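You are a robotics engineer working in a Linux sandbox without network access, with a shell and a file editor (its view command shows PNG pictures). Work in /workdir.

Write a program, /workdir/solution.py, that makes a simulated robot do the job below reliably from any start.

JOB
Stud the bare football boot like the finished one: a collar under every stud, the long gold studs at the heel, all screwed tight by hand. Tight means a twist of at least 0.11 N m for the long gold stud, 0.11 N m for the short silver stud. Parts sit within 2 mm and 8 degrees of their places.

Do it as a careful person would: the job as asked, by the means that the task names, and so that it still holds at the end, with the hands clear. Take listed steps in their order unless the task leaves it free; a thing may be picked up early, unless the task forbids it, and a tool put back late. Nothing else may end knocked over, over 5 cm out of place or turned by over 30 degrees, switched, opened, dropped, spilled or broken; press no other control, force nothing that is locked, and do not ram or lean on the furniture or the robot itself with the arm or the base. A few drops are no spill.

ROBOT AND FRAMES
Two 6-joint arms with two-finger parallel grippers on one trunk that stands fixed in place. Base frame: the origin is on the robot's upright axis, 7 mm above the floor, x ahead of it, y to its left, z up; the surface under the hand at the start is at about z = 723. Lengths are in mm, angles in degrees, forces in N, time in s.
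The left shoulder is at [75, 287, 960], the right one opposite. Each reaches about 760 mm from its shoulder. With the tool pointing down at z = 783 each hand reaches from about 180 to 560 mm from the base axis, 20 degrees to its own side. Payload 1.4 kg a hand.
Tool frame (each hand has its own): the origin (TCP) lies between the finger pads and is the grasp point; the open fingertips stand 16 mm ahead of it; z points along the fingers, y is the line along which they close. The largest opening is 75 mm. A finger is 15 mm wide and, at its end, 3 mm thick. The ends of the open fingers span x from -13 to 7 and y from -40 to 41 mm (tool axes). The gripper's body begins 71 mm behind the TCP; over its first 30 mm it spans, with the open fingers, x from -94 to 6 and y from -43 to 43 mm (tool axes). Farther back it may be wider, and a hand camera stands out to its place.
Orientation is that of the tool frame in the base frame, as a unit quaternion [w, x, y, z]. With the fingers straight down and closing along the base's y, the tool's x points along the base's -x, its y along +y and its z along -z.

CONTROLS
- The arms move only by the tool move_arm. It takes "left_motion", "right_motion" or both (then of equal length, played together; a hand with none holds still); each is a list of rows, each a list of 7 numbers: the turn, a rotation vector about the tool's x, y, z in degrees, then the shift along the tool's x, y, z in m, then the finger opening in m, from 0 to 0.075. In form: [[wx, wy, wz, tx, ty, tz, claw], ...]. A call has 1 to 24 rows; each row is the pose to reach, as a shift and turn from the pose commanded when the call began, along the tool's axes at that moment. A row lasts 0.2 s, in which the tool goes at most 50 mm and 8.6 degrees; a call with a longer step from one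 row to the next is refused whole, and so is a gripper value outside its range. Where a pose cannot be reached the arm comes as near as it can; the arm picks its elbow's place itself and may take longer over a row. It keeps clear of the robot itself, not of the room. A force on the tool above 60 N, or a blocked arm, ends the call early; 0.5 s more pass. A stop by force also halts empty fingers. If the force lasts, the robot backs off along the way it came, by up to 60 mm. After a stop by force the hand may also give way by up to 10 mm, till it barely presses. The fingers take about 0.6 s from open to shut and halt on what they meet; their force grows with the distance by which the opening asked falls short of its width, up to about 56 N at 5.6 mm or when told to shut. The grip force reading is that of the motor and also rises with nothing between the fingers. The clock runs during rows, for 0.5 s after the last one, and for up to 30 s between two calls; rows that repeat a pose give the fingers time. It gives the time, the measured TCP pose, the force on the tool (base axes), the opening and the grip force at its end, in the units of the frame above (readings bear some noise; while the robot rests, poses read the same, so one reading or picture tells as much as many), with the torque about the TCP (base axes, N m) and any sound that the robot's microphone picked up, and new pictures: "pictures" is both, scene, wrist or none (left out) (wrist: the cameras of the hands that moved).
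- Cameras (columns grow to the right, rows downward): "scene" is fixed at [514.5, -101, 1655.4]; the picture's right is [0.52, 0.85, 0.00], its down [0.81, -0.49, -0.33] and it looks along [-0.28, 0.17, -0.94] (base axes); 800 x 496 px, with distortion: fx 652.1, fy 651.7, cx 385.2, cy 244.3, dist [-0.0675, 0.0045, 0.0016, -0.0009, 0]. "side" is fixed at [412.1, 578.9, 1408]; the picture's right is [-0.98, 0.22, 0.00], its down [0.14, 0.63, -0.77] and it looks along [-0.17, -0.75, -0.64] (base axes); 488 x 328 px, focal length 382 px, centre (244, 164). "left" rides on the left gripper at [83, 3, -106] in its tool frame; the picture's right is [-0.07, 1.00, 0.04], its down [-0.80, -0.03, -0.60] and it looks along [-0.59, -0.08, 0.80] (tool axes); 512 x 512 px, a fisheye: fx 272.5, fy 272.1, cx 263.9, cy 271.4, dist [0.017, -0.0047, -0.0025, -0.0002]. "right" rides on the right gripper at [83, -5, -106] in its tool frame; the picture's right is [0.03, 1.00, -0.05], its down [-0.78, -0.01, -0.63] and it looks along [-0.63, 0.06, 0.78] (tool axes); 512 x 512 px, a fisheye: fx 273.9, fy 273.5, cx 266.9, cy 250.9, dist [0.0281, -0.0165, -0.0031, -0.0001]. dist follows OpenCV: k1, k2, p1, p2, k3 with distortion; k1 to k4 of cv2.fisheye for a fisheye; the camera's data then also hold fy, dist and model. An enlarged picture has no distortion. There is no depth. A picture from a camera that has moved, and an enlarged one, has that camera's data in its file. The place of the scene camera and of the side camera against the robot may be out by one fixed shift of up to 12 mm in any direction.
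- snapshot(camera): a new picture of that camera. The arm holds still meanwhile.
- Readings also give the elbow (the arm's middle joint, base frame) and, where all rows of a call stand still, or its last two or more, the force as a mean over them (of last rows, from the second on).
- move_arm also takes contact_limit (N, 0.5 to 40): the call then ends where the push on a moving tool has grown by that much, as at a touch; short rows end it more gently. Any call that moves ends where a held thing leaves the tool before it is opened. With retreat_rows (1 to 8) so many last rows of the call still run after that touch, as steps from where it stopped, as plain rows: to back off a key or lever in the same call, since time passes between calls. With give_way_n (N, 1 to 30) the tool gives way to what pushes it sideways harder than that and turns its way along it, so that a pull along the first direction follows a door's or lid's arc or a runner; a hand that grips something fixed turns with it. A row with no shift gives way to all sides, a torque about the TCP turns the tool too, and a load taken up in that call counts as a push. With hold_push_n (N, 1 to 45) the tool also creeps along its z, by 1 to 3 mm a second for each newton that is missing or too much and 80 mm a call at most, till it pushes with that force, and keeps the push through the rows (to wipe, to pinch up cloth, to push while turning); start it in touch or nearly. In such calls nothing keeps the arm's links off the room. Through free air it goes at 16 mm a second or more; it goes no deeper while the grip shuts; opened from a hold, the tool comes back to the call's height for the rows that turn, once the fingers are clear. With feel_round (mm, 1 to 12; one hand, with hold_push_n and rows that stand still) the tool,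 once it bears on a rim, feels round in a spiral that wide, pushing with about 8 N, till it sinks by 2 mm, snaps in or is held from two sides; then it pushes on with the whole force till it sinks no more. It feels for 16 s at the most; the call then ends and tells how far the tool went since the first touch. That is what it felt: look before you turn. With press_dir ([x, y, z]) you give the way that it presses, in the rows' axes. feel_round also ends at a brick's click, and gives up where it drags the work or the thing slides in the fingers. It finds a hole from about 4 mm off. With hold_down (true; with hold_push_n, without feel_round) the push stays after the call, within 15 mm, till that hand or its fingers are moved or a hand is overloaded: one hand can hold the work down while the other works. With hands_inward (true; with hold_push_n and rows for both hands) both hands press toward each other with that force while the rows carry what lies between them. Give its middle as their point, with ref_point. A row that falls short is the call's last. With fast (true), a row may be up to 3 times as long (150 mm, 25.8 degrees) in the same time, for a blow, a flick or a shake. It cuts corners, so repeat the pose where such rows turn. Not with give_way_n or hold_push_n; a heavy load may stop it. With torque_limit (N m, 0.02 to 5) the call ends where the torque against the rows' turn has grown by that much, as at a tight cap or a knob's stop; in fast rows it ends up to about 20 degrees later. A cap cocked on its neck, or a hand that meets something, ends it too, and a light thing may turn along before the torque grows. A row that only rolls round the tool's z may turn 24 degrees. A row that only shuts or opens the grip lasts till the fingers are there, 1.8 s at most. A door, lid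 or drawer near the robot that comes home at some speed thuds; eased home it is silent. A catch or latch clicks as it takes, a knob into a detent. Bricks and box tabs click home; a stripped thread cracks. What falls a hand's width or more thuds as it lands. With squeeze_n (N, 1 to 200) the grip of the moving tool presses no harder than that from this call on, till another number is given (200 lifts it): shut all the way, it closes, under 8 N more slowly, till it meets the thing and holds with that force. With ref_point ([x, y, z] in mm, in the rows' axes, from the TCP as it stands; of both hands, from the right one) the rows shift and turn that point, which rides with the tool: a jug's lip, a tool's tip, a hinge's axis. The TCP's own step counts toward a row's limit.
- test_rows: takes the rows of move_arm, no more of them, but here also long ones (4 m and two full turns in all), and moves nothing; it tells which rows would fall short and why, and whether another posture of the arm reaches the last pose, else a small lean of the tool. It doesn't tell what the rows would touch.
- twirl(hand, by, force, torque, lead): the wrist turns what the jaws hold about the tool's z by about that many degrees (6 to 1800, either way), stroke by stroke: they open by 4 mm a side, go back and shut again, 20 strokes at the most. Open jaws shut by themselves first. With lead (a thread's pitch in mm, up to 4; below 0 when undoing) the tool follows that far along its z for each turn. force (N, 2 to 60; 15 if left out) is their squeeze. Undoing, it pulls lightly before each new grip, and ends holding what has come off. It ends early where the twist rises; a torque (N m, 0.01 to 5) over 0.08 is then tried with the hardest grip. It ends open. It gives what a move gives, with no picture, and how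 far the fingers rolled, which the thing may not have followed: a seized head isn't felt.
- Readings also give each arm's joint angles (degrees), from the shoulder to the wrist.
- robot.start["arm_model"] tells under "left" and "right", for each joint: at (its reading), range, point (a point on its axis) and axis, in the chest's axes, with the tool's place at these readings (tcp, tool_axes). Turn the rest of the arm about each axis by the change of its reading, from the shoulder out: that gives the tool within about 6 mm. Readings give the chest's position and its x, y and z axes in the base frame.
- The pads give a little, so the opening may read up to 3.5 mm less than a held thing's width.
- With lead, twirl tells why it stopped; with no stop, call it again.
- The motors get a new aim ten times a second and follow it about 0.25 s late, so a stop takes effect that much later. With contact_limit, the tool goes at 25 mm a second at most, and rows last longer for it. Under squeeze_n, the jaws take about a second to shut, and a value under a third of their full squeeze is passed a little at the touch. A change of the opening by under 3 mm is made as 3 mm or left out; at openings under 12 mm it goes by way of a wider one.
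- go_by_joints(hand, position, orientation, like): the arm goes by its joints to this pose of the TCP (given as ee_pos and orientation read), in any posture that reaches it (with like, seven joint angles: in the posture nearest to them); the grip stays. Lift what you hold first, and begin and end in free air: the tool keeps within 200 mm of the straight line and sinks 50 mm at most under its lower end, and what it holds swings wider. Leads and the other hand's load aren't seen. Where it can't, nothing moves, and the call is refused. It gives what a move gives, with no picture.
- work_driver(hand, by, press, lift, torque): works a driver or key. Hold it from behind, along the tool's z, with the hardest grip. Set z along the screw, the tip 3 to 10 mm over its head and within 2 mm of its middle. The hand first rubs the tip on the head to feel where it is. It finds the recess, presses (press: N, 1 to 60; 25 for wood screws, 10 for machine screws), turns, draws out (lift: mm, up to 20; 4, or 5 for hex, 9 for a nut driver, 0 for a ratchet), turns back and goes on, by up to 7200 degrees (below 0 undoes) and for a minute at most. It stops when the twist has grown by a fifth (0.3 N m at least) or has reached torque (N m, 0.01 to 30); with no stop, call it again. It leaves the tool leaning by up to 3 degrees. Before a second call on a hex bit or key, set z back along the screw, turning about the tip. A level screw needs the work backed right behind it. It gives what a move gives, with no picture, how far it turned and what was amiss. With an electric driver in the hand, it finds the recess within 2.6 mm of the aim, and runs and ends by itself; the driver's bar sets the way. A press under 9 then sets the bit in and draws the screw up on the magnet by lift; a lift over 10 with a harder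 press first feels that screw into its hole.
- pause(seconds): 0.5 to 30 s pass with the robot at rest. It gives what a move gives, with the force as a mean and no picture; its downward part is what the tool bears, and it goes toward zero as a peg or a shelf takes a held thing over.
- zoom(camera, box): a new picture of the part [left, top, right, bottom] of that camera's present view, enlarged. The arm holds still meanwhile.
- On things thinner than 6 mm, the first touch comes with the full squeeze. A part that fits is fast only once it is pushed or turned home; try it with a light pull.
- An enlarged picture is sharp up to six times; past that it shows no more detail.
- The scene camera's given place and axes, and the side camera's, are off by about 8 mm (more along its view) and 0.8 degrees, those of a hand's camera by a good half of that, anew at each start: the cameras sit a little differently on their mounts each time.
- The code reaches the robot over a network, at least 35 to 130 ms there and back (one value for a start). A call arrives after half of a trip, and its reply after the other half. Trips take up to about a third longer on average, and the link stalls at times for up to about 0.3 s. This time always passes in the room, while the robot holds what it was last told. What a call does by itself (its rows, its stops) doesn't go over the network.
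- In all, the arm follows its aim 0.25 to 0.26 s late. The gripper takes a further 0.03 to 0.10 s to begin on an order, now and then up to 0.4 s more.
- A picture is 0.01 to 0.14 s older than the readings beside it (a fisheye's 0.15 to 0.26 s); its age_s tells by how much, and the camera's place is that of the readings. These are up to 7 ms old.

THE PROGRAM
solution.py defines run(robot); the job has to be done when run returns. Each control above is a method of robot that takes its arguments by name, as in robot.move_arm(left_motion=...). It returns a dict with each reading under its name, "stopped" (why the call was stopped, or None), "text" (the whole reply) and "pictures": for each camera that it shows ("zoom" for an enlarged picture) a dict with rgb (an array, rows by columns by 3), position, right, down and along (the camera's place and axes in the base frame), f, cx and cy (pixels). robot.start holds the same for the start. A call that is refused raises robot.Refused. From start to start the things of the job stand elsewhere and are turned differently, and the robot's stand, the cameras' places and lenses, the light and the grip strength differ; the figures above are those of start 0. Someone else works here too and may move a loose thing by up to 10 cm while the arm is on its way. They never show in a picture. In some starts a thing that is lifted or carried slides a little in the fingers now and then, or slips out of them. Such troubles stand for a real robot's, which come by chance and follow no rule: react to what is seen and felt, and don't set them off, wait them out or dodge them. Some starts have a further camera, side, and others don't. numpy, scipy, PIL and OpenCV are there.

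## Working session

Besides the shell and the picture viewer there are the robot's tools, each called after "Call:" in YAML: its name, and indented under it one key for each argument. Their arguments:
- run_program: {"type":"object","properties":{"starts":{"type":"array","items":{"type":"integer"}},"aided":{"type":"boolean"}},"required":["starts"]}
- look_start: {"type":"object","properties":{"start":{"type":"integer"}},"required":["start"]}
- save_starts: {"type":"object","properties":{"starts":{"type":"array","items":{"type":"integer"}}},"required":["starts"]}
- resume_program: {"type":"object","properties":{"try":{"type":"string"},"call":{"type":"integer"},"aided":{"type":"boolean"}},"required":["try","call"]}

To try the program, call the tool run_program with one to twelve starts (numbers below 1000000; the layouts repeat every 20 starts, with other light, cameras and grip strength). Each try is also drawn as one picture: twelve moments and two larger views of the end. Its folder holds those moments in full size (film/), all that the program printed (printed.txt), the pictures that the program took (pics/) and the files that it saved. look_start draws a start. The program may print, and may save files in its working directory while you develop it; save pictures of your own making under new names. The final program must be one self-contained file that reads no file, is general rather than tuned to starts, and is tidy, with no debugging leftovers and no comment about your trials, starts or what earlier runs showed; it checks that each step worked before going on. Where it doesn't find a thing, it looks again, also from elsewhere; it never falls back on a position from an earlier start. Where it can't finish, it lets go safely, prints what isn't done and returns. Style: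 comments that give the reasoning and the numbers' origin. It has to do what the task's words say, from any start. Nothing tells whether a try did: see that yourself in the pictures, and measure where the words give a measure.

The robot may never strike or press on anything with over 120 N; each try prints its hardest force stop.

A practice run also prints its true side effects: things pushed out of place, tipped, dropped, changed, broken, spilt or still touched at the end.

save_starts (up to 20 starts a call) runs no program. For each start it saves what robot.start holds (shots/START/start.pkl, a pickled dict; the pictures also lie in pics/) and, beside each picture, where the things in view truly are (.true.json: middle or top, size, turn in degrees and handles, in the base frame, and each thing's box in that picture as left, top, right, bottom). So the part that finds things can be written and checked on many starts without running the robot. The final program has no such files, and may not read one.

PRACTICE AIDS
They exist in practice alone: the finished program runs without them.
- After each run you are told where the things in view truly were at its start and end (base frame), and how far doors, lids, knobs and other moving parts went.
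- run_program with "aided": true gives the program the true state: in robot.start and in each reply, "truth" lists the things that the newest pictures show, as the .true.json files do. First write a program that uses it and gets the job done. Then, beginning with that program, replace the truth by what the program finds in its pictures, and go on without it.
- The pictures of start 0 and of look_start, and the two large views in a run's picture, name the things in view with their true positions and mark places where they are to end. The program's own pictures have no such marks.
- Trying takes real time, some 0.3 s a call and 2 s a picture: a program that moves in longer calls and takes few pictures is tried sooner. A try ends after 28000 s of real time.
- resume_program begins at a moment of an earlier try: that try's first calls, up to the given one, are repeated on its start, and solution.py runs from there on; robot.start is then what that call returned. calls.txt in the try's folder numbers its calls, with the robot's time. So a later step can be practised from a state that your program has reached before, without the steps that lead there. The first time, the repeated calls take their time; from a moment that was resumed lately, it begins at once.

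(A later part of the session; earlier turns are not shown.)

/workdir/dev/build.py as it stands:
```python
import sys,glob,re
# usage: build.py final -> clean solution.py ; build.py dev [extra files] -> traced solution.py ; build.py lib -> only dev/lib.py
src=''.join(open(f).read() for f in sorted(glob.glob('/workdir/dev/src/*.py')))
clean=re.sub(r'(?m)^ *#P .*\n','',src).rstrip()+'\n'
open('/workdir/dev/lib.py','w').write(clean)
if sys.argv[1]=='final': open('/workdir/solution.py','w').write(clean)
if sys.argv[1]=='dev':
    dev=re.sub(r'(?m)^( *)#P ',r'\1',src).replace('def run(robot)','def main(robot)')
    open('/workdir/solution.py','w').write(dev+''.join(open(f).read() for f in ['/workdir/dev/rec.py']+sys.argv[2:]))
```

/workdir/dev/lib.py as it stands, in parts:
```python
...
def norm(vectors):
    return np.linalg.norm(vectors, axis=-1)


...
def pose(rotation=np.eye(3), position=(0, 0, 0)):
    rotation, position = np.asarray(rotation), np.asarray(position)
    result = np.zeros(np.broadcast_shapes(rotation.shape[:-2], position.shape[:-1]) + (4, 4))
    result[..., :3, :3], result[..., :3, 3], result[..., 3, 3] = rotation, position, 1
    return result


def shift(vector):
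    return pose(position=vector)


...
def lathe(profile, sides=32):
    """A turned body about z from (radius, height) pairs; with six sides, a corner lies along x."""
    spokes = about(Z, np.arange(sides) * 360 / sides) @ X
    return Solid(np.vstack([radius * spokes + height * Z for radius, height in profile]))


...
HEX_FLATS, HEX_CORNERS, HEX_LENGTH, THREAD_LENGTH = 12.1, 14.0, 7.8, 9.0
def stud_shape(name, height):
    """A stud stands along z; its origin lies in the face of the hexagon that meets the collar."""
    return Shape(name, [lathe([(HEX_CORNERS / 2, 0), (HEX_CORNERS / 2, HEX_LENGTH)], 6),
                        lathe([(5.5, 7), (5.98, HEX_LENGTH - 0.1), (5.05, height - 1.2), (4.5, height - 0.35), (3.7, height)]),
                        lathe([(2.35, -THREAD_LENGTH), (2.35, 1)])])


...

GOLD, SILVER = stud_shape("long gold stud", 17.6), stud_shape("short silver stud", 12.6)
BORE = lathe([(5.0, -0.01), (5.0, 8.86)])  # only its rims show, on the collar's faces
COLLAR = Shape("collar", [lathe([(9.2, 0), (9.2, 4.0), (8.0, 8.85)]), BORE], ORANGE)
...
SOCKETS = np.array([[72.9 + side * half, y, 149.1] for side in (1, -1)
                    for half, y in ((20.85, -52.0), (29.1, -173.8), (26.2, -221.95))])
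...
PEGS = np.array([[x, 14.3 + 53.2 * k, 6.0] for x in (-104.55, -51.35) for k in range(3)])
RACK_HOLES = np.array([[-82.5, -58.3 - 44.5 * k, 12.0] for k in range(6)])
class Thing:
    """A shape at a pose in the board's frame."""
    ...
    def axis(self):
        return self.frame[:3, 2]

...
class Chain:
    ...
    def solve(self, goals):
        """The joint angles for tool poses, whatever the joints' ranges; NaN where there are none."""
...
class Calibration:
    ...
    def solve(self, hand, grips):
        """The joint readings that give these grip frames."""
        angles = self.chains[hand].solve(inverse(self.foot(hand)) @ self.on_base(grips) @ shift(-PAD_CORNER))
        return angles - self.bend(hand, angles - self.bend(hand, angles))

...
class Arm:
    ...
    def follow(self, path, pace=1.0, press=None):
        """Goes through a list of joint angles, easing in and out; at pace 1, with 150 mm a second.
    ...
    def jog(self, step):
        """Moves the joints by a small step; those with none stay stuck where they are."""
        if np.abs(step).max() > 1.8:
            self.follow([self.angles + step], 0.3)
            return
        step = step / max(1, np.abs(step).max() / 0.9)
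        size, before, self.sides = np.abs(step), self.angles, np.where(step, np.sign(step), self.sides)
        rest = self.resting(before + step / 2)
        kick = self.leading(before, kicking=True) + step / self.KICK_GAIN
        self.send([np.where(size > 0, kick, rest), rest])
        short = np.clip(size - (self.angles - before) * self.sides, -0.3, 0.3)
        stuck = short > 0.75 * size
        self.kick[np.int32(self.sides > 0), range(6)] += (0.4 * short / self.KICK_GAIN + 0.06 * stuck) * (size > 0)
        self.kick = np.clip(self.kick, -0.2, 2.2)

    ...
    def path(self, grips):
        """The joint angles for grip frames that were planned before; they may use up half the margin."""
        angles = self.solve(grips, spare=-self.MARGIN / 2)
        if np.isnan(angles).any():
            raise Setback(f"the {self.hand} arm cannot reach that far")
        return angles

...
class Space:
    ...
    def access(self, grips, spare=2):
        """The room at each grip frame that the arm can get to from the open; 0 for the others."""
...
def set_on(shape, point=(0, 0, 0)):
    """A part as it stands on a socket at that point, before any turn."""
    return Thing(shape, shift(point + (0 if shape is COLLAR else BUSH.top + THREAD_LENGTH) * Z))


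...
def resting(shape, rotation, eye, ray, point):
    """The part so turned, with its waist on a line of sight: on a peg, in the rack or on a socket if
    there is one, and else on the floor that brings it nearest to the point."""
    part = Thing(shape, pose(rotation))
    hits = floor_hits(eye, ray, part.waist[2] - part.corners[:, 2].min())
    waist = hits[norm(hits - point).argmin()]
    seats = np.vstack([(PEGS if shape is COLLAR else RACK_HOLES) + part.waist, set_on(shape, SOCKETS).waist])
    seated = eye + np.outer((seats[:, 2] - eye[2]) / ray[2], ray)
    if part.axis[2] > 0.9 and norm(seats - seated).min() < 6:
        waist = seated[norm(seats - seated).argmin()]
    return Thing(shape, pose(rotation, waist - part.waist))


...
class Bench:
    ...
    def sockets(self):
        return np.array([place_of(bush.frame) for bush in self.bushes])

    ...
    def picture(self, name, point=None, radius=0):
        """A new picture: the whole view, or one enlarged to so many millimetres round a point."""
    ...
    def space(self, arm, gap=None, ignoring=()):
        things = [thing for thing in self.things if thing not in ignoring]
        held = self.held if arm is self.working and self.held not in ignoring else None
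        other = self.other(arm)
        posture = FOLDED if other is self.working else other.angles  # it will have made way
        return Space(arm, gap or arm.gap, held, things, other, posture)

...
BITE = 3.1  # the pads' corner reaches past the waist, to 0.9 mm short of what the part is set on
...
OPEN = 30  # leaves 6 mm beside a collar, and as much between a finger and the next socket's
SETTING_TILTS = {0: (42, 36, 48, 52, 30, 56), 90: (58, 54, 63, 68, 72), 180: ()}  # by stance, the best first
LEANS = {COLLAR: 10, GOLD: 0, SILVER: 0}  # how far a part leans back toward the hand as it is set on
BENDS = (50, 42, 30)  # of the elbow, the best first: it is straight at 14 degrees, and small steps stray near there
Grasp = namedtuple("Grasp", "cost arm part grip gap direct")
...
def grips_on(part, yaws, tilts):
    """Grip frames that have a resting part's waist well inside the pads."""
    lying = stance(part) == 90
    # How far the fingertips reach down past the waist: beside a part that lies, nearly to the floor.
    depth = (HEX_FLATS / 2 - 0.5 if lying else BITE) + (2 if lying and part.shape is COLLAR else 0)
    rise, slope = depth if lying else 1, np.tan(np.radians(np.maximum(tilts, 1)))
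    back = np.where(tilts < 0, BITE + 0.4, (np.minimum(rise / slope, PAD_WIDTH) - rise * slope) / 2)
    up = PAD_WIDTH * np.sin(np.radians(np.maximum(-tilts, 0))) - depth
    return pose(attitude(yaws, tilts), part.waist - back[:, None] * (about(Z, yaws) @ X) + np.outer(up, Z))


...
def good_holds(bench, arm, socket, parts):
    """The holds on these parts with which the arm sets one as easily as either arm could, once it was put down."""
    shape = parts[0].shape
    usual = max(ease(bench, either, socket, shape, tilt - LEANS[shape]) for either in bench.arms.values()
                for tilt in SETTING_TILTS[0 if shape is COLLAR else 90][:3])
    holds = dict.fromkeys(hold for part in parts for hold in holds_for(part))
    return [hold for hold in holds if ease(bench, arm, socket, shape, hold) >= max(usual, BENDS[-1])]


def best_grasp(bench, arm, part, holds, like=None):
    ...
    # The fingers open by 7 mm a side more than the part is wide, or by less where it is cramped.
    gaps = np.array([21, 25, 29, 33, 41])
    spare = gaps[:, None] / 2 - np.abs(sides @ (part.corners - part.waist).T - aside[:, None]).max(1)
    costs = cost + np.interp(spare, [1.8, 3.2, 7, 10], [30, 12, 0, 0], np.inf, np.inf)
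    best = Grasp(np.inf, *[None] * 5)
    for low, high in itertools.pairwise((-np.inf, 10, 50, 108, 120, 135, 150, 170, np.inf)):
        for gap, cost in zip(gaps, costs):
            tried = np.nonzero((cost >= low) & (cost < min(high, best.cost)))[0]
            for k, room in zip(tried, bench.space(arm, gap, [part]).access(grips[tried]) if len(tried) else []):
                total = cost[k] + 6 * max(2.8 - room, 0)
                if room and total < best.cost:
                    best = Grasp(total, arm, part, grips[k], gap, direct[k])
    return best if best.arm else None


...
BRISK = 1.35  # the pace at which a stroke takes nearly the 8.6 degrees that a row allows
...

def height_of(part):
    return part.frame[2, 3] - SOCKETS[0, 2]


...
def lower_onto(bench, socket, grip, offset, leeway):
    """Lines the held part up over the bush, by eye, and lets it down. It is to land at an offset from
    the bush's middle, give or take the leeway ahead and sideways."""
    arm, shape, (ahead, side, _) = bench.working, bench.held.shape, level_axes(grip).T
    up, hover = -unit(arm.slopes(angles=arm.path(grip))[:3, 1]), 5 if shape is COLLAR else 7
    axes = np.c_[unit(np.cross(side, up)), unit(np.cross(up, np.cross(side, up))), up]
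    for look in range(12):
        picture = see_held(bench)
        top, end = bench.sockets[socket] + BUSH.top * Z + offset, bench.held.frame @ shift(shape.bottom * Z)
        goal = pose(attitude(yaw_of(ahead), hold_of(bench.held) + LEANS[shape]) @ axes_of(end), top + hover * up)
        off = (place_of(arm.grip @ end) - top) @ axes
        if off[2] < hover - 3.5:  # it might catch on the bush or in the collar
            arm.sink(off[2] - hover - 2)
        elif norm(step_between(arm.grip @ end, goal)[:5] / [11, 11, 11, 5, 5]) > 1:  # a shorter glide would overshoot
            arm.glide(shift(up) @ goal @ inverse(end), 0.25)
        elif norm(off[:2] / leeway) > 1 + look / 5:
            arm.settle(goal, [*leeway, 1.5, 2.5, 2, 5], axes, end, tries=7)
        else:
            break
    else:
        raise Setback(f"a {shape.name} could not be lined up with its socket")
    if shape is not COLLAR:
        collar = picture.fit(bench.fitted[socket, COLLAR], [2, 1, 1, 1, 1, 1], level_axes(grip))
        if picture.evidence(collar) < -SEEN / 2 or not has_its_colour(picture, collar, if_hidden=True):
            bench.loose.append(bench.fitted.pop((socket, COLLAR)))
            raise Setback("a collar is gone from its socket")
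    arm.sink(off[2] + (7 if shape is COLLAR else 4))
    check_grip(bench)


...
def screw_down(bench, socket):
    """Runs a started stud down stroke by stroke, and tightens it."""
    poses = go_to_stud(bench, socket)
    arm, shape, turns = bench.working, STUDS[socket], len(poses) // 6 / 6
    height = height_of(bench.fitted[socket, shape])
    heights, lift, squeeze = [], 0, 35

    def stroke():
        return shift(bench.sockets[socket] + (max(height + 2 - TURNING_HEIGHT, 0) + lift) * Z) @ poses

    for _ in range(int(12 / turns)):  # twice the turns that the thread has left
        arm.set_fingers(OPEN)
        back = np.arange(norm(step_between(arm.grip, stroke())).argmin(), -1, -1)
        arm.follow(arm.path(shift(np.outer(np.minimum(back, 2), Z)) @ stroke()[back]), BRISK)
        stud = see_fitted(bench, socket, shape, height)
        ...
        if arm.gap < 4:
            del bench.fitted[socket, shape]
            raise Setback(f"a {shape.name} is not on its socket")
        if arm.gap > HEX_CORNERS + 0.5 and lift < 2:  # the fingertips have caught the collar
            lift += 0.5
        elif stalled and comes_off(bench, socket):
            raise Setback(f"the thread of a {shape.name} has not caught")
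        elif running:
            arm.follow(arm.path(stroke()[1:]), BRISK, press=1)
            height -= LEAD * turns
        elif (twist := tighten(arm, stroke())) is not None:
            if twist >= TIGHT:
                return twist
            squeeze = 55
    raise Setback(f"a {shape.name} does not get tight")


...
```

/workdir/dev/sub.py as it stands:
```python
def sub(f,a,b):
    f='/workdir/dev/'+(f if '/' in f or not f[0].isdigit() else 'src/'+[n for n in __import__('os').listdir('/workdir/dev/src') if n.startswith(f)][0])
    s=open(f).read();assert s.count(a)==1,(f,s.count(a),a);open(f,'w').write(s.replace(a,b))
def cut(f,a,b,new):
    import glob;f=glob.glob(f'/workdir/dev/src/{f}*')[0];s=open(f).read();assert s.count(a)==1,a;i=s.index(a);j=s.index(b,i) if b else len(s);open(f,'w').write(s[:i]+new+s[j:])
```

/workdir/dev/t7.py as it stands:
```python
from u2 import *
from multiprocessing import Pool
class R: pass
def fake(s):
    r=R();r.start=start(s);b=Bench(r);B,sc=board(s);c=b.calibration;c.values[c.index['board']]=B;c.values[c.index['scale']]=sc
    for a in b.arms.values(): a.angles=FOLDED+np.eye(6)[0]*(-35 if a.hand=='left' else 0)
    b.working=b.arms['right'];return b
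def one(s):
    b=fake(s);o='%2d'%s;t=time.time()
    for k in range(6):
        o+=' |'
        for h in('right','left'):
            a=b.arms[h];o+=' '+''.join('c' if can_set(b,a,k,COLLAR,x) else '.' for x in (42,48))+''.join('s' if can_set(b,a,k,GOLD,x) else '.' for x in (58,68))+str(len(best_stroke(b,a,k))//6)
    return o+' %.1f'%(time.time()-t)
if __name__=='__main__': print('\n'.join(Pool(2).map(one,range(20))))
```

```bash
cd /workdir && grep -n "\.bottom" dev/src/*.py | cut -c1-170; cat > /tmp/ed.py <<'E'
from sub import *
sub('20','''                        lathe([(2.35, -THREAD_LENGTH), (2.35, 1)])])''','''                        lathe([(1.55, -THREAD_LENGTH - 0.65), (2.35, -THREAD_LENGTH), (2.35, 1)])])''')
sub('20','stud_shape("long gold stud", 17.6), stud_shape("short silver stud", 12.6)','stud_shape("long gold stud", 17.35), stud_shape("short silver stud", 12.55)')
sub('80','90: (58, 54, 63, 68, 72)','90: (58, 54, 63, 66)')
sub('80','''    back = np.where(tilts < 0, BITE + 0.4, (np''','''    # The thread gives a stud a tug as it takes, and a stud stands high enough for a deeper bite.
    bite = BITE + (0.4 if part.shape is COLLAR else 2)
    back = np.where(tilts < 0, bite, (np''')
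sub('80','''                for tilt in SETTING_TILTS[0 if shape is COLLAR else 90][:3])''','''                for tilt in SETTING_TILTS[0 if shape is COLLAR else 90])''')
sub('80','''            for k, room in zip(tried, bench.space(arm, gap, [part]).access(grips[tried]) if len(tried) else []):
                total = cost[k] + 6 * max(2.8 - room, 0)
                if room and total < best.cost:
                    best = Grasp(total, arm, part, grips[k], gap, direct[k])
''','''            rooms = bench.space(arm, gap, [part]).access(grips[tried]) if len(tried) else np.zeros(0)
            if rooms.any():
                tried, rooms = tried[rooms > 0], rooms[rooms > 0]
                stretched = np.interp(arm.solve(grips[tried])[:, 2], BENDS[::-1], [130, 40, 0])
                totals = cost[tried] + 6 * np.maximum(2.8 - rooms, 0) + stretched
                if totals.min() < best.cost:
                    k = tried[totals.argmin()]
                    best = Grasp(totals.min(), arm, part, grips[k], gap, direct[k])
''')
cut('65','''    waist = hits[norm(hits - point).argmin()]''','''    return Thing(shape, pose(rotation, waist''','''    seats = np.vstack([(PEGS if shape is COLLAR else RACK_HOLES) + part.waist, set_on(shape, SOCKETS).waist])
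    seated = eye + np.outer((seats - eye) @ ray, ray)
    seated = seated[(norm(seats - seated) < 6) & (part.axis[2] > 0.9)]
    waist = np.vstack([seated, hits])[np.r_[norm(seated - point) - 15, norm(hits - point)].argmin()]
''')
sub('65','''    """The part so turned, with its waist on a line of sight: on a peg, in the rack or on a socket if
    there is one, and else on the floor that brings it nearest to the point."""''','''    """The part so turned, with its waist on a line of sight and as near to the point as it can rest:
    rather on a peg, in the rack or on a socket than on a floor."""''')
sub('90','''    if shape is not COLLAR:
        collar = picture.fit''','''    if shape is not COLLAR and height_of(picture) > 0:  # from lower down, the sole hides the collar
        collar = picture.fit''')
sub('90','''def height_of(part):
    return part.frame[2, 3]''','''def height_of(thing):
    """How far it is over the sockets."""
    return thing.frame[2, 3]''')
sub('90','''    heights, lift, squeeze = [], 0, 35
''','''    heights, lift, squeeze, home = [], 0, 35, bench.sockets[socket]
''')
sub('90','''            arm.follow(arm.path(stroke()[1:]), BRISK, press=1)
''','''            # No stroke is quite round, and the light boot would creep along if they did not draw it back.
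            way = np.linspace(0, np.clip(0.7 * (home - bench.sockets[socket]), -3, 3), len(poses))
            arm.follow(arm.path(shift(way) @ stroke())[1:], BRISK, press=1)
''')
sub('50','''        step = step / max(1, np.abs(step).max() / 0.9)
''','''        step = step / max(1, np.abs(step).max() / 0.9)
        if step[1] * step[2] > 0:  # kicked the same way at once, shoulder and elbow would need more than a row
            self.jog(step * [0, 0, 1, 0, 0, 0])
            step[2] = 0
''')
E
dev/py /tmp/ed.py
```

```text
dev/src/20_shapes.py:61:        self.bottom, self.top = self.corners[:, 2].min(), self.corners[:, 2].max()
dev/src/60_space.py:78:            self.hand = np.vstack([self.hand, *([*carry(held.frame, z * Z), 3] for z in (held.shape.bottom + 3, 3))])
dev/src/90_fitting.py:32:    grip = shift(BUSH.top * Z - carry(grip @ held.frame, held.shape.bottom * Z)) @ grip
dev/src/90_fitting.py:50:        top, end = bench.sockets[socket] + BUSH.top * Z + offset, bench.held.frame @ shift(shape.bottom * Z)
dev/src/90_fitting.py:124:        tip = carry(bench.carried.frame, shape.bottom * Z)
```

```bash
cd /workdir && python3 dev/build.py dev && cd dev && time timeout 570 ./py t8.py
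```

```text
 0 long g [-107. -111.    6.] base [311. -54.] axis -80 lean 90  [(137, 41, 80, 8), (137, 41, 80, 8)]
 2 short  [-130. -224.    6.] base [ 226. -218.] axis -26 lean 90  [(139, 41, 110, -24), (140, 41, 270, 44)]
 2 short  [-125. -273.    6.] base [ 226. -269.] axis -179 lean 90  [(177, 33, 260, -24), (174, 33, 60, 44)]
 4 long g [ -56. -223.    6.] base [ 395. -296.] axis -97 lean 90  [(134, 41, 100, 15), None]
 5 short  [ -52. -128.    6.] base [ 417. -254.] axis 109 lean 90  [(129, 41, 240, 15), None]
 7 long g [ -57. -108.    6.] base [ 395. -105.] axis -60 lean 90  [(131, 41, 60, 15), (139, 41, 60, 30)]
 7 short  [ -58. -175.    6.] base [ 402. -170.] axis -56 lean 90  [(137, 41, 60, 15), (156, 33, 50, 44)]
 8 long g [-104.  -89.    6.] base [307. -70.] axis -74 lean 90  [None, (148, 41, 260, 0)]
 8 short  [-113. -129.    6.] base [ 305. -114.] axis 122 lean 90  [(128, 41, 230, 8), (126, 21, 180, 30)]
 9 short  [ -11. -156.    6.] base [ 353. -278.] axis 2 lean 90  [(137, 41, 140, -27), None]
15 short  [-111. -165.    6.] base [345. -86.] axis -85 lean 90  [(131, 41, 90, 15), (132, 41, 80, 8)]
16 long g [-110. -179.    6.] base [340. -52.] axis 114 lean 90  [(131, 41, 250, 8), (132, 41, 250, 8)]
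17 long g [-107.  -85.    6.] base [315.  10.] axis -89 lean 90  [(137, 41, 90, 15), (138, 41, 90, 15)]
17 short  [ -50. -169.    6.] base [386. -65.] axis 132 lean 90  [(125, 33, 210, 30), (125, 33, 210, 30)]
19 short  [ -54. -159.    6.] base [489. -83.] axis -80 lean 90  [(128, 41, 80, 15), (141, 41, 80, 44)]
19 short  [  -1. -163.    6.] base [543. -80.] axis 73 lean 90  [(142, 41, 280, 44), (148, 41, 280, 44)]

real	1m12.940s
user	2m17.505s
sys	0m0.875s
```

Call:
run_program:
  starts: [66,67,71,72,73,56,57,58,59,60,63,69]
  aided: true

```text
start 66: the program ran to its end; ended at 3710 s after 2690 calls; force stops 0; side effects: the hand isn't clear of fb stud5; picture: runs/036_start66/film.png
truly, at the start (base frame, mm): stud collar middle [422.0, 165.0, 746.0], turned -81.0 degrees; stud collar middle [431.0, 111.0, 746.0], turned -81.0 degrees; stud collar middle [439.0, 57.0, 746.0], turned -81.0 degrees; stud collar middle [476.0, 174.0, 746.0], turned -81.0 degrees; stud collar middle [484.0, 120.0, 746.0], turned -81.0 degrees; stud collar middle [493.0, 66.0, 746.0], turned -81.0 degrees; long gold stud middle [513.0, -22.0, 741.0], turned 36.0 degrees; long gold stud middle [586.0, -248.0, 741.0], turned -124.0 degrees; short silver stud middle [378.0, 61.0, 732.0], turned 61.0 degrees; short silver stud middle [525.0, -104.0, 741.0], turned -163.0 degrees; short silver stud middle [539.0, -155.0, 741.0], turned 140.0 degrees; short silver stud middle [548.0, -261.0, 741.0], turned -68.0 degrees; finished football boot middle [595.0, 234.0, 826.0], turned -81.0 degrees; boot work board middle [548.0, 60.0, 737.0], turned -81.0 degrees; bare football boot middle [645.0, -75.0, 814.0], turned -81.0 degrees
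truly, at the end (base frame, mm): stud collar middle [653.0, 27.0, 894.0], turned -86.0 degrees; stud collar middle [610.0, 22.0, 894.0], turned -86.0 degrees; stud collar middle [617.0, -103.0, 894.0], turned -95.0 degrees; stud collar middle [677.0, -96.0, 894.0], turned -94.0 degrees; stud collar middle [626.0, -151.0, 894.0], turned -115.0 degrees; stud collar middle [679.0, -145.0, 894.0], turned -103.0 degrees; long gold stud middle [610.0, 22.0, 902.0], turned 125.0 degrees; long gold stud middle [652.0, 28.0, 902.0], turned -66.0 degrees; short silver stud middle [676.0, -95.0, 900.0], turned -130.0 degrees; short silver stud middle [617.0, -103.0, 900.0], turned -131.0 degrees; short silver stud middle [679.0, -145.0, 900.0], turned -126.0 degrees; short silver stud middle [550.0, -269.0, 732.0], turned -77.0 degrees; bare football boot middle [643.0, -71.0, 814.0], turned -83.0 degrees; boot work board middle [547.0, 61.0, 737.0], turned -81.0 degrees
far heel: the right arm did not get to its aim: stopped in row 1 (right hand): the held thing left the tool; the commanded pose is now the measured one
far heel: the fingers did not get down to their place
far heel: the right arm did not get to its aim: stopped in row 1 (right hand): the held thing left the tool; the commanded pose is now the measured one
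far heel: the right arm did not get to its aim: stopped in row 1 (right hand): the held thing left the tool; the commanded pose is now the measured one
far heel: the right arm did not get to its aim: stopped in row 1 (right hand): the held thing left the tool; the commanded pose is now the measured one
far heel: the right arm did not get to its aim: stopped in row 1 (right hand): the held thing left the tool; the commanded pose is now the measured one
far middle: the fingers did not get hold of a short silver stud
far middle: short silver stud on its collar, twisted with 0.27 N m
far toe: short silver stud on its collar, twisted with 0.26 N m
near heel: long gold stud on its collar, twisted with 0.20 N m
near middle: short silver stud on its collar, twisted with 0.24 N m
near toe: the fingers did not get down to their place
^^^^^^^
RuntimeError: too many setbacks

start 67: the program ran to its end; ended at 2943 s after 1996 calls; force stops 0; side effects: none; picture: runs/036_start67/film.png
truly, at the start (base frame, mm): stud collar middle [315.0, 115.0, 751.0], turned -82.0 degrees; stud collar middle [323.0, 62.0, 751.0], turned -82.0 degrees; stud collar middle [330.0, 9.0, 751.0], turned -82.0 degrees; stud collar middle [368.0, 123.0, 751.0], turned -82.0 degrees; stud collar middle [376.0, 70.0, 751.0], turned -82.0 degrees; stud collar middle [383.0, 17.0, 751.0], turned -82.0 degrees; long gold stud middle [395.0, -105.0, 747.0], turned 38.0 degrees; long gold stud middle [453.0, -228.0, 747.0], turned 67.0 degrees; short silver stud middle [271.0, -46.0, 738.0], turned 2.0 degrees; short silver stud middle [342.0, -132.0, 747.0], turned 155.0 degrees; short silver stud middle [402.0, -170.0, 747.0], turned 42.0 degrees; short silver stud middle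 [464.0, -286.0, 747.0], turned -164.0 degrees; finished football boot middle [486.0, 179.0, 829.0], turned -82.0 degrees; bare football boot middle [529.0, -125.0, 818.0], turned -82.0 degrees; boot work board middle [437.0, 10.0, 743.0], turned -82.0 degrees
truly, at the end (base frame, mm): stud collar middle [568.0, -192.0, 896.0], turned -137.0 degrees; stud collar middle [496.0, -30.0, 896.0], turned -82.0 degrees; stud collar middle [564.0, -144.0, 896.0], turned -119.0 degrees; stud collar middle [506.0, -152.0, 896.0], turned -88.0 degrees; stud collar middle [538.0, -23.0, 896.0], turned -102.0 degrees; stud collar middle [516.0, -200.0, 896.0], turned -102.0 degrees; long gold stud middle [496.0, -30.0, 904.0], turned -96.0 degrees; long gold stud middle [537.0, -23.0, 904.0], turned -146.0 degrees; short silver stud middle [564.0, -143.0, 902.0], turned -75.0 degrees; short silver stud middle [506.0, -152.0, 902.0], turned -149.0 degrees; short silver stud middle [516.0, -199.0, 902.0], turned -94.0 degrees; short silver stud middle [568.0, -191.0, 902.0], turned -130.0 degrees
far heel: long gold stud on its collar, twisted with 0.34 N m
far middle: short silver stud on its collar, twisted with 0.33 N m
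far toe: short silver stud on its collar, twisted with 0.36 N m
near heel: long gold stud on its collar, twisted with 0.40 N m
near middle: the thread of a short silver stud does not catch
near middle: the thread of a short silver stud does not catch
near middle: short silver stud on its collar, twisted with 0.37 N m
near toe: short silver stud on its collar, twisted with 0.33 N m
All six studs are on their collars and tight.

start 71: the program ran to its end; ended at 2593 s after 1654 calls; force stops 0; side effects: none; picture: runs/036_start71/film.png
truly, at the start (base frame, mm): stud collar middle [296.0, 258.0, 754.0], turned -82.0 degrees; stud collar middle [304.0, 204.0, 754.0], turned -82.0 degrees; stud collar middle [312.0, 151.0, 754.0], turned -82.0 degrees; stud collar middle [350.0, 266.0, 754.0], turned -82.0 degrees; stud collar middle [358.0, 212.0, 754.0], turned -82.0 degrees; stud collar middle [366.0, 159.0, 754.0], turned -82.0 degrees; long gold stud middle [309.0, 22.0, 750.0], turned 167.0 degrees; long gold stud middle [430.0, -78.0, 750.0], turned 35.0 degrees; short silver stud middle [264.0, 34.0, 741.0], turned 63.0 degrees; short silver stud middle [358.0, -9.0, 758.0], turned -82.0 degrees; short silver stud middle [364.0, -54.0, 758.0], turned -25.0 degrees; short silver stud middle [346.0, -141.0, 750.0], turned -30.0 degrees; finished football boot middle [469.0, 323.0, 833.0], turned -82.0 degrees; boot work board middle [419.0, 151.0, 746.0], turned -82.0 degrees; bare football boot middle [514.0, 16.0, 822.0], turned -82.0 degrees
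truly, at the end (base frame, mm): stud collar middle [521.0, 116.0, 901.0], turned -108.0 degrees; stud collar middle [479.0, 110.0, 901.0], turned -108.0 degrees; stud collar middle [498.0, -62.0, 901.0], turned -111.0 degrees; stud collar middle [550.0, -55.0, 901.0], turned -125.0 degrees; stud collar middle [547.0, -6.0, 901.0], turned -111.0 degrees; stud collar middle [487.0, -14.0, 901.0], turned -83.0 degrees; long gold stud middle [521.0, 116.0, 909.0], turned -78.0 degrees; long gold stud middle [479.0, 110.0, 909.0], turned -86.0 degrees; short silver stud middle [488.0, -14.0, 907.0], turned -51.0 degrees; short silver stud middle [550.0, -55.0, 907.0], turned 87.0 degrees; short silver stud middle [546.0, -6.0, 907.0], turned 176.0 degrees; short silver stud middle [497.0, -62.0, 907.0], turned -115.0 degrees; finished football boot middle [469.0, 324.0, 833.0], turned -82.0 degrees
far heel: long gold stud on its collar, twisted with 0.41 N m
near heel: long gold stud on its collar, twisted with 0.34 N m
far middle: short silver stud on its collar, twisted with 0.34 N m
far toe: short silver stud on its collar, twisted with 0.34 N m
near middle: short silver stud on its collar, twisted with 0.36 N m
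near toe: short silver stud on its collar, twisted with 0.36 N m
All six studs are on their collars and tight.

start 72: the program ran to its end; ended at 3472 s after 2428 calls; force stops 0; side effects: none; picture: runs/036_start72/film.png
truly, at the start (base frame, mm): stud collar middle [380.0, 282.0, 750.0], turned -81.0 degrees; stud collar middle [388.0, 229.0, 750.0], turned -81.0 degrees; stud collar middle [397.0, 176.0, 750.0], turned -81.0 degrees; stud collar middle [433.0, 290.0, 750.0], turned -81.0 degrees; stud collar middle [441.0, 237.0, 750.0], turned -81.0 degrees; stud collar middle [449.0, 185.0, 750.0], turned -81.0 degrees; long gold stud middle [394.0, 92.0, 746.0], turned -6.0 degrees; long gold stud middle [425.0, -105.0, 746.0], turned 90.0 degrees; short silver stud middle [355.0, 36.0, 738.0], turned 10.0 degrees; short silver stud middle [418.0, 17.0, 751.0], turned 173.0 degrees; short silver stud middle [488.0, 15.0, 746.0], turned -50.0 degrees; short silver stud middle [506.0, -135.0, 746.0], turned -126.0 degrees; finished football boot middle [549.0, 347.0, 828.0], turned -81.0 degrees; boot work board middle [502.0, 178.0, 742.0], turned -81.0 degrees; bare football boot middle [597.0, 46.0, 818.0], turned -81.0 degrees
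truly, at the end (base frame, mm): stud collar middle [582.0, -31.0, 895.0], turned -150.0 degrees; stud collar middle [573.0, 16.0, 895.0], turned -96.0 degrees; stud collar middle [603.0, 144.0, 895.0], turned -71.0 degrees; stud collar middle [562.0, 138.0, 895.0], turned -83.0 degrees; stud collar middle [630.0, 24.0, 895.0], turned -82.0 degrees; stud collar middle [634.0, -23.0, 895.0], turned -88.0 degrees; long gold stud middle [604.0, 144.0, 903.0], turned 168.0 degrees; long gold stud middle [563.0, 138.0, 903.0], turned 143.0 degrees; short silver stud middle [630.0, 25.0, 901.0], turned -164.0 degrees; short silver stud middle [634.0, -23.0, 901.0], turned -77.0 degrees; short silver stud middle [582.0, -31.0, 901.0], turned 160.0 degrees; short silver stud middle [572.0, 16.0, 901.0], turned -160.0 degrees; finished football boot middle [549.0, 349.0, 828.0], turned -81.0 degrees
far heel: long gold stud on its collar, twisted with 0.29 N m
near heel: the left arm did not get to its aim: stopped in row 1 (left hand): the held thing left the tool; the commanded pose is now the measured one
near heel: long gold stud on its collar, twisted with 0.28 N m
far middle: short silver stud on its collar, twisted with 0.24 N m
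far toe: short silver stud on its collar, twisted with 0.25 N m
near middle: short silver stud on its collar, twisted with 0.27 N m
near toe: short silver stud on its collar, twisted with 0.27 N m
All six studs are on their collars and tight.

start 73: the program ran to its end; ended at 2864 s after 1941 calls; force stops 0; side effects: none; picture: runs/036_start73/film.png
truly, at the start (base frame, mm): stud collar middle [424.0, 139.0, 751.0], turned -85.0 degrees; stud collar middle [429.0, 88.0, 751.0], turned -85.0 degrees; stud collar middle [434.0, 38.0, 751.0], turned -85.0 degrees; stud collar middle [475.0, 144.0, 751.0], turned -85.0 degrees; stud collar middle [480.0, 93.0, 751.0], turned -85.0 degrees; stud collar middle [484.0, 42.0, 751.0], turned -85.0 degrees; long gold stud middle [532.0, -35.0, 747.0], turned -141.0 degrees; long gold stud middle [436.0, -188.0, 747.0], turned 85.0 degrees; short silver stud middle [387.0, -133.0, 738.0], turned -141.0 degrees; short silver stud middle [495.0, -124.0, 747.0], turned -85.0 degrees; short silver stud middle [450.0, -165.0, 752.0], turned -130.0 degrees; short silver stud middle [440.0, -223.0, 747.0], turned -7.0 degrees; finished football boot middle [590.0, 192.0, 825.0], turned -85.0 degrees
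truly, at the end (base frame, mm): stud collar middle [641.0, -133.0, 889.0], turned -130.0 degrees; stud collar middle [632.0, -17.0, 889.0], turned -113.0 degrees; stud collar middle [586.0, -135.0, 889.0], turned -127.0 degrees; stud collar middle [639.0, -180.0, 889.0], turned -129.0 degrees; stud collar middle [593.0, -18.0, 889.0], turned -108.0 degrees; stud collar middle [589.0, -181.0, 889.0], turned -124.0 degrees; long gold stud middle [592.0, -18.0, 897.0], turned 5.0 degrees; long gold stud middle [632.0, -17.0, 897.0], turned 15.0 degrees; short silver stud middle [641.0, -134.0, 894.0], turned -11.0 degrees; short silver stud middle [589.0, -181.0, 894.0], turned -10.0 degrees; short silver stud middle [639.0, -180.0, 894.0], turned 119.0 degrees; short silver stud middle [586.0, -134.0, 894.0], turned -11.0 degrees
far heel: long gold stud on its collar, twisted with 0.29 N m
far middle: short silver stud on its collar, twisted with 0.26 N m
far toe: short silver stud on its collar, twisted with 0.28 N m
near heel: long gold stud on its collar, twisted with 0.36 N m
near middle: short silver stud on its collar, twisted with 0.30 N m
near toe: short silver stud on its collar, twisted with 0.31 N m
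All six studs are on their collars and tight.

start 56: the program ran to its end; ended at 2599 s after 1795 calls; force stops 0; side effects: none; picture: runs/036_start56/film.png
truly, at the start (base frame, mm): stud collar middle [312.0, 250.0, 749.0], turned -84.0 degrees; stud collar middle [318.0, 196.0, 749.0], turned -84.0 degrees; stud collar middle [324.0, 143.0, 749.0], turned -84.0 degrees; stud collar middle [366.0, 256.0, 749.0], turned -84.0 degrees; stud collar middle [372.0, 202.0, 749.0], turned -84.0 degrees; stud collar middle [377.0, 149.0, 749.0], turned -84.0 degrees; long gold stud middle [402.0, 14.0, 745.0], turned 79.0 degrees; long gold stud middle [340.0, -52.0, 745.0], turned -150.0 degrees; short silver stud middle [299.0, 103.0, 745.0], turned -3.0 degrees; short silver stud middle [324.0, -12.0, 745.0], turned 37.0 degrees; short silver stud middle [409.0, -43.0, 745.0], turned 101.0 degrees; short silver stud middle [412.0, -156.0, 745.0], turned -30.0 degrees; finished football boot middle [486.0, 308.0, 828.0], turned -84.0 degrees; boot work board middle [431.0, 140.0, 741.0], turned -84.0 degrees; bare football boot middle [520.0, 2.0, 817.0], turned -84.0 degrees
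truly, at the end (base frame, mm): stud collar middle [529.0, 101.0, 895.0], turned -111.0 degrees; stud collar middle [552.0, -70.0, 895.0], turned -124.0 degrees; stud collar middle [491.0, -27.0, 895.0], turned -85.0 degrees; stud collar middle [500.0, -75.0, 895.0], turned -125.0 degrees; stud collar middle [550.0, -21.0, 895.0], turned -83.0 degrees; stud collar middle [488.0, 97.0, 895.0], turned -98.0 degrees; long gold stud middle [529.0, 101.0, 903.0], turned 72.0 degrees; long gold stud middle [487.0, 97.0, 903.0], turned 7.0 degrees; short silver stud middle [550.0, -21.0, 901.0], turned 80.0 degrees; short silver stud middle [552.0, -70.0, 901.0], turned 1.0 degrees; short silver stud middle [492.0, -27.0, 901.0], turned 68.0 degrees; short silver stud middle [500.0, -75.0, 901.0], turned 63.0 degrees; finished football boot middle [485.0, 309.0, 828.0], turned -84.0 degrees
far heel: long gold stud on its collar, twisted with 0.27 N m
near heel: long gold stud on its collar, twisted with 0.27 N m
far middle: short silver stud on its collar, twisted with 0.25 N m
far toe: short silver stud on its collar, twisted with 0.29 N m
near middle: short silver stud on its collar, twisted with 0.26 N m
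near toe: short silver stud on its collar, twisted with 0.31 N m
All six studs are on their collars and tight.

start 57: the program ran to its end; ended at 3364 s after 2731 calls; force stops 0; side effects: fb collar1 on the floor; picture: runs/036_start57/film.png
truly, at the start (base frame, mm): stud collar middle [283.0, 211.0, 754.0], turned -81.0 degrees; stud collar middle [292.0, 159.0, 754.0], turned -81.0 degrees; stud collar middle [300.0, 108.0, 754.0], turned -81.0 degrees; stud collar middle [335.0, 220.0, 754.0], turned -81.0 degrees; stud collar middle [344.0, 168.0, 754.0], turned -81.0 degrees; stud collar middle [352.0, 116.0, 754.0], turned -81.0 degrees; long gold stud middle [315.0, 10.0, 749.0], turned 11.0 degrees; long gold stud middle [438.0, -154.0, 749.0], turned -152.0 degrees; short silver stud middle [248.0, 44.0, 741.0], turned 12.0 degrees; short silver stud middle [348.0, -46.0, 757.0], turned -69.0 degrees; short silver stud middle [386.0, -65.0, 749.0], turned -128.0 degrees; short silver stud middle [463.0, -222.0, 741.0], turned -123.0 degrees; finished football boot middle [449.0, 278.0, 831.0], turned -81.0 degrees; boot work board middle [405.0, 110.0, 745.0], turned -81.0 degrees; bare football boot middle [499.0, -19.0, 820.0], turned -81.0 degrees
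truly, at the end (base frame, mm): stud collar middle [537.0, -39.0, 896.0], turned -133.0 degrees; stud collar middle [101.0, -531.0, 13.0], turned 37.0 degrees; stud collar middle [482.0, 79.0, 896.0], turned -99.0 degrees; stud collar middle [537.0, -86.0, 896.0], turned -133.0 degrees; stud collar middle [523.0, 82.0, 896.0], turned -115.0 degrees; stud collar middle [480.0, -41.0, 896.0], turned -123.0 degrees; long gold stud middle [482.0, 80.0, 904.0], turned -130.0 degrees; long gold stud middle [524.0, 82.0, 904.0], turned -113.0 degrees; short silver stud middle [480.0, -41.0, 902.0], turned 168.0 degrees; short silver stud middle [538.0, -38.0, 902.0], turned 17.0 degrees; short silver stud middle [326.0, -284.0, 741.0], turned 99.0 degrees; short silver stud middle [537.0, -86.0, 902.0], turned -144.0 degrees; finished football boot middle [449.0, 280.0, 831.0], turned -80.0 degrees; boot work board middle [405.0, 112.0, 745.0], turned -80.0 degrees; bare football boot middle [508.0, -12.0, 820.0], turned -87.0 degrees
far heel: long gold stud on its collar, twisted with 0.35 N m
near heel: long gold stud on its collar, twisted with 0.33 N m
far middle: short silver stud on its collar, twisted with 0.37 N m
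far toe: short silver stud on its collar, twisted with 0.34 N m
near middle: short silver stud on its collar, twisted with 0.36 N m
near toe: the left arm did not get to its aim: stopped in row 6 (left hand): the held thing left the tool; the commanded pose is now the measured one
near toe: a collar is gone from its socket
near toe: the thread of a short silver stud does not catch
near toe: the thread of a short silver stud does not catch
near toe: a collar is gone from its socket
near toe: no loose collar is to be seen
near toe: no loose collar is to be seen
near toe: no loose collar is to be seen
^^^^^^^
RuntimeError: too many setbacks

start 58: the program ran to its end; ended at 2472 s after 1784 calls; force stops 0; side effects: none; picture: runs/036_start58/film.png
truly, at the start (base frame, mm): stud collar middle [380.0, 116.0, 749.0], turned -87.0 degrees; stud collar middle [383.0, 64.0, 749.0], turned -87.0 degrees; stud collar middle [386.0, 12.0, 749.0], turned -87.0 degrees; stud collar middle [432.0, 118.0, 749.0], turned -87.0 degrees; stud collar middle [435.0, 67.0, 749.0], turned -87.0 degrees; stud collar middle [437.0, 15.0, 749.0], turned -87.0 degrees; long gold stud middle [325.0, -81.0, 736.0], turned 10.0 degrees; long gold stud middle [420.0, -231.0, 755.0], turned 115.0 degrees; short silver stud middle [404.0, -13.0, 745.0], turned 143.0 degrees; short silver stud middle [416.0, -144.0, 753.0], turned 104.0 degrees; short silver stud middle [363.0, -178.0, 745.0], turned 165.0 degrees; short silver stud middle [508.0, -272.0, 745.0], turned 128.0 degrees; finished football boot middle [551.0, 162.0, 825.0], turned -87.0 degrees; boot work board middle [488.0, 3.0, 741.0], turned -87.0 degrees; bare football boot middle [566.0, -134.0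, 814.0], turned -87.0 degrees
truly, at the end (base frame, mm): stud collar middle [594.0, -202.0, 889.0], turned 4.0 degrees; stud collar middle [422.0, 87.0, 743.0], turned 134.0 degrees; stud collar middle [582.0, -36.0, 889.0], turned -83.0 degrees; stud collar middle [538.0, -158.0, 889.0], turned -106.0 degrees; stud collar middle [595.0, -156.0, 889.0], turned 2.0 degrees; stud collar middle [543.0, -205.0, 889.0], turned -102.0 degrees; long gold stud middle [582.0, -37.0, 897.0], turned -38.0 degrees; long gold stud middle [541.0, -38.0, 897.0], turned -109.0 degrees; short silver stud middle [538.0, -157.0, 895.0], turned 143.0 degrees; short silver stud middle [595.0, -155.0, 895.0], turned 113.0 degrees; short silver stud middle [594.0, -202.0, 895.0], turned 149.0 degrees; short silver stud middle [543.0, -204.0, 895.0], turned 105.0 degrees
far heel: long gold stud on its collar, twisted with 0.29 N m
far middle: short silver stud on its collar, twisted with 0.33 N m
far toe: short silver stud on its collar, twisted with 0.26 N m
near heel: long gold stud on its collar, twisted with 0.28 N m
near middle: short silver stud on its collar, twisted with 0.32 N m
near toe: short silver stud on its collar, twisted with 0.29 N m
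All six studs are on their collars and tight.

start 59: the program ran to its end; ended at 3406 s after 2424 calls; force stops 0; side effects: none; picture: runs/036_start59/film.png
truly, at the start (base frame, mm): stud collar middle [374.0, 179.0, 750.0], turned -77.0 degrees; stud collar middle [387.0, 126.0, 750.0], turned -77.0 degrees; stud collar middle [399.0, 74.0, 750.0], turned -77.0 degrees; stud collar middle [427.0, 191.0, 750.0], turned -77.0 degrees; stud collar middle [439.0, 139.0, 750.0], turned -77.0 degrees; stud collar middle [452.0, 86.0, 750.0], turned -77.0 degrees; long gold stud middle [512.0, -6.0, 746.0], turned -6.0 degrees; long gold stud middle [523.0, -126.0, 746.0], turned -167.0 degrees; short silver stud middle [414.0, -55.0, 746.0], turned -153.0 degrees; short silver stud middle [489.0, -83.0, 746.0], turned 23.0 degrees; short silver stud middle [543.0, -80.0, 746.0], turned 176.0 degrees; short silver stud middle [498.0, -265.0, 737.0], turned -134.0 degrees; finished football boot middle [540.0, 259.0, 829.0], turned -77.0 degrees; boot work board middle [506.0, 84.0, 742.0], turned -77.0 degrees; bare football boot middle [612.0, -42.0, 818.0], turned -77.0 degrees
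truly, at the end (base frame, mm): stud collar middle [567.0, 49.0, 896.0], turned -93.0 degrees; stud collar middle [608.0, 59.0, 896.0], turned -78.0 degrees; stud collar middle [602.0, -120.0, 896.0], turned -71.0 degrees; stud collar middle [645.0, -60.0, 896.0], turned -118.0 degrees; stud collar middle [588.0, -73.0, 896.0], turned -84.0 degrees; stud collar middle [654.0, -107.0, 896.0], turned -111.0 degrees; long gold stud middle [567.0, 49.0, 905.0], turned 94.0 degrees; long gold stud middle [608.0, 59.0, 905.0], turned -25.0 degrees; short silver stud middle [588.0, -73.0, 902.0], turned 81.0 degrees; short silver stud middle [654.0, -107.0, 902.0], turned 82.0 degrees; short silver stud middle [602.0, -120.0, 902.0], turned 87.0 degrees; short silver stud middle [645.0, -59.0, 902.0], turned 81.0 degrees
far heel: the right arm did not get to its aim: stopped in row 1 (right hand): the held thing left the tool; the commanded pose is now the measured one
far heel: long gold stud on its collar, twisted with 0.35 N m
far middle: a short silver stud is no longer where it was seen
far middle: short silver stud on its collar, twisted with 0.36 N m
far toe: short silver stud on its collar, twisted with 0.37 N m
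near heel: long gold stud on its collar, twisted with 0.38 N m
near middle: short silver stud on its collar, twisted with 0.34 N m
near toe: short silver stud on its collar, twisted with 0.36 N m
All six studs are on their collars and tight.

start 60: the program ran to its end; ended at 2853 s after 1941 calls; force stops 0; side effects: none; picture: runs/036_start60/film.png
truly, at the start (base frame, mm): stud collar middle [343.0, 180.0, 742.0], turned -97.0 degrees; stud collar middle [336.0, 126.0, 742.0], turned -97.0 degrees; stud collar middle [329.0, 72.0, 742.0], turned -97.0 degrees; stud collar middle [397.0, 173.0, 742.0], turned -97.0 degrees; stud collar middle [390.0, 119.0, 742.0], turned -97.0 degrees; stud collar middle [383.0, 66.0, 742.0], turned -97.0 degrees; long gold stud middle [311.0, -54.0, 738.0], turned 3.0 degrees; long gold stud middle [288.0, -174.0, 738.0], turned -48.0 degrees; short silver stud middle [387.0, -4.0, 738.0], turned 84.0 degrees; short silver stud middle [300.0, -93.0, 738.0], turned -96.0 degrees; short silver stud middle [374.0, -149.0, 738.0], turned 73.0 degrees; short silver stud middle [386.0, -196.0, 738.0], turned 112.0 degrees; bare football boot middle [488.0, -111.0, 810.0], turned -97.0 degrees; boot work board middle [433.0, 44.0, 734.0], turned -97.0 degrees; finished football boot middle [527.0, 197.0, 821.0], turned -97.0 degrees
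truly, at the end (base frame, mm): stud collar middle [453.0, -181.0, 889.0], turned -139.0 degrees; stud collar middle [455.0, -132.0, 889.0], turned -130.0 degrees; stud collar middle [513.0, -140.0, 889.0], turned -137.0 degrees; stud collar middle [505.0, -188.0, 889.0], turned -138.0 degrees; stud collar middle [520.0, -16.0, 889.0], turned -112.0 degrees; stud collar middle [478.0, -10.0, 889.0], turned -115.0 degrees; long gold stud middle [478.0, -10.0, 897.0], turned 94.0 degrees; long gold stud middle [520.0, -15.0, 897.0], turned 95.0 degrees; short silver stud middle [505.0, -188.0, 895.0], turned 137.0 degrees; short silver stud middle [514.0, -139.0, 895.0], turned 93.0 degrees; short silver stud middle [455.0, -132.0, 895.0], turned 159.0 degrees; short silver stud middle [452.0, -181.0, 895.0], turned 151.0 degrees
near toe: a collar is no longer where it was seen
far heel: long gold stud on its collar, twisted with 0.35 N m
near heel: long gold stud on its collar, twisted with 0.37 N m
far middle: short silver stud on its collar, twisted with 0.35 N m
far toe: short silver stud on its collar, twisted with 0.35 N m
near middle: short silver stud on its collar, twisted with 0.44 N m
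near toe: short silver stud on its collar, twisted with 0.40 N m
All six studs are on their collars and tight.

start 63: the program ran to its end; ended at 2269 s after 1513 calls; force stops 0; side effects: none; picture: runs/036_start63/film.png
truly, at the start (base frame, mm): stud collar middle [380.0, 53.0, 748.0], turned -99.0 degrees; stud collar middle [371.0, 1.0, 748.0], turned -99.0 degrees; stud collar middle [363.0, -52.0, 748.0], turned -99.0 degrees; stud collar middle [432.0, 44.0, 748.0], turned -99.0 degrees; stud collar middle [423.0, -8.0, 748.0], turned -99.0 degrees; stud collar middle [415.0, -60.0, 748.0], turned -99.0 degrees; long gold stud middle [421.0, -145.0, 744.0], turned 75.0 degrees; long gold stud middle [304.0, -318.0, 744.0], turned 35.0 degrees; short silver stud middle [296.0, -42.0, 735.0], turned 156.0 degrees; short silver stud middle [360.0, -213.0, 751.0], turned -99.0 degrees; short silver stud middle [332.0, -248.0, 749.0], turned 176.0 degrees; short silver stud middle [298.0, -392.0, 735.0], turned -131.0 degrees; bare football boot middle [512.0, -236.0, 814.0], turned -99.0 degrees; boot work board middle [463.0, -82.0, 739.0], turned -99.0 degrees; finished football boot middle [559.0, 63.0, 825.0], turned -99.0 degrees
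truly, at the end (base frame, mm): stud collar middle [476.0, -302.0, 891.0], turned -147.0 degrees; stud collar middle [479.0, -255.0, 891.0], turned -145.0 degrees; stud collar middle [526.0, -311.0, 891.0], turned -144.0 degrees; stud collar middle [537.0, -264.0, 891.0], turned -138.0 degrees; stud collar middle [507.0, -138.0, 891.0], turned -100.0 degrees; stud collar middle [547.0, -144.0, 891.0], turned -99.0 degrees; long gold stud middle [507.0, -137.0, 899.0], turned -123.0 degrees; long gold stud middle [548.0, -144.0, 899.0], turned -148.0 degrees; short silver stud middle [527.0, -311.0, 896.0], turned -134.0 degrees; short silver stud middle [537.0, -264.0, 896.0], turned 68.0 degrees; short silver stud middle [480.0, -255.0, 896.0], turned -6.0 degrees; short silver stud middle [475.0, -303.0, 896.0], turned -148.0 degrees
far heel: long gold stud on its collar, twisted with 0.35 N m
far middle: short silver stud on its collar, twisted with 0.39 N m
near heel: long gold stud on its collar, twisted with 0.35 N m
far toe: short silver stud on its collar, twisted with 0.33 N m
near middle: short silver stud on its collar, twisted with 0.34 N m
near toe: short silver stud on its collar, twisted with 0.37 N m
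All six studs are on their collars and tight.

start 69: the program ran to its end; ended at 2215 s after 1482 calls; force stops 0; side effects: none; picture: runs/036_start69/film.png
truly, at the start (base frame, mm): stud collar middle [293.0, 12.0, 754.0], turned 53.0 degrees; stud collar middle [287.0, -42.0, 754.0], turned -96.0 degrees; stud collar middle [281.0, -96.0, 754.0], turned -96.0 degrees; stud collar middle [347.0, 6.0, 754.0], turned -96.0 degrees; stud collar middle [341.0, -48.0, 754.0], turned -96.0 degrees; stud collar middle [335.0, -102.0, 754.0], turned -96.0 degrees; long gold stud middle [331.0, -224.0, 750.0], turned 17.0 degrees; long gold stud middle [317.0, -380.0, 750.0], turned 140.0 degrees; short silver stud middle [282.0, -134.0, 750.0], turned 140.0 degrees; short silver stud middle [353.0, -278.0, 750.0], turned 86.0 degrees; short silver stud middle [238.0, -306.0, 750.0], turned 132.0 degrees; short silver stud middle [302.0, -414.0, 750.0], turned -64.0 degrees; bare football boot middle [442.0, -278.0, 822.0], turned -96.0 degrees; boot work board middle [385.0, -122.0, 746.0], turned -96.0 degrees; finished football boot middle [477.0, 31.0, 833.0], turned -96.0 degrees
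truly, at the end (base frame, mm): stud collar middle [460.0, -355.0, 901.0], turned -8.0 degrees; stud collar middle [432.0, -178.0, 901.0], turned -129.0 degrees; stud collar middle [407.0, -348.0, 901.0], turned -151.0 degrees; stud collar middle [468.0, -307.0, 901.0], turned -140.0 degrees; stud collar middle [410.0, -300.0, 901.0], turned -144.0 degrees; stud collar middle [474.0, -183.0, 901.0], turned -117.0 degrees; long gold stud middle [474.0, -182.0, 909.0], turned 43.0 degrees; long gold stud middle [432.0, -178.0, 909.0], turned -179.0 degrees; short silver stud middle [468.0, -306.0, 907.0], turned 155.0 degrees; short silver stud middle [406.0, -349.0, 907.0], turned 150.0 degrees; short silver stud middle [459.0, -355.0, 907.0], turned 95.0 degrees; short silver stud middle [303.0, -414.0, 750.0], turned -73.0 degrees; bare football boot middle [442.0, -275.0, 822.0], turned -97.0 degrees
far heel: long gold stud on its collar, twisted with 0.36 N m
far middle: short silver stud on its collar, twisted with 0.34 N m
far toe: short silver stud on its collar, twisted with 0.35 N m
near heel: long gold stud on its collar, twisted with 0.28 N m
near toe: short silver stud on its collar, twisted with 0.37 N m
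near middle: no hand can get at a short silver stud
near middle: no hand can get at a short silver stud
near middle: no hand can get at a short silver stud
near middle: no hand can get at a short silver stud
near middle: no hand can get at a short silver stud
near middle: no hand can get at a short silver stud
Not done: near middle short silver stud
```

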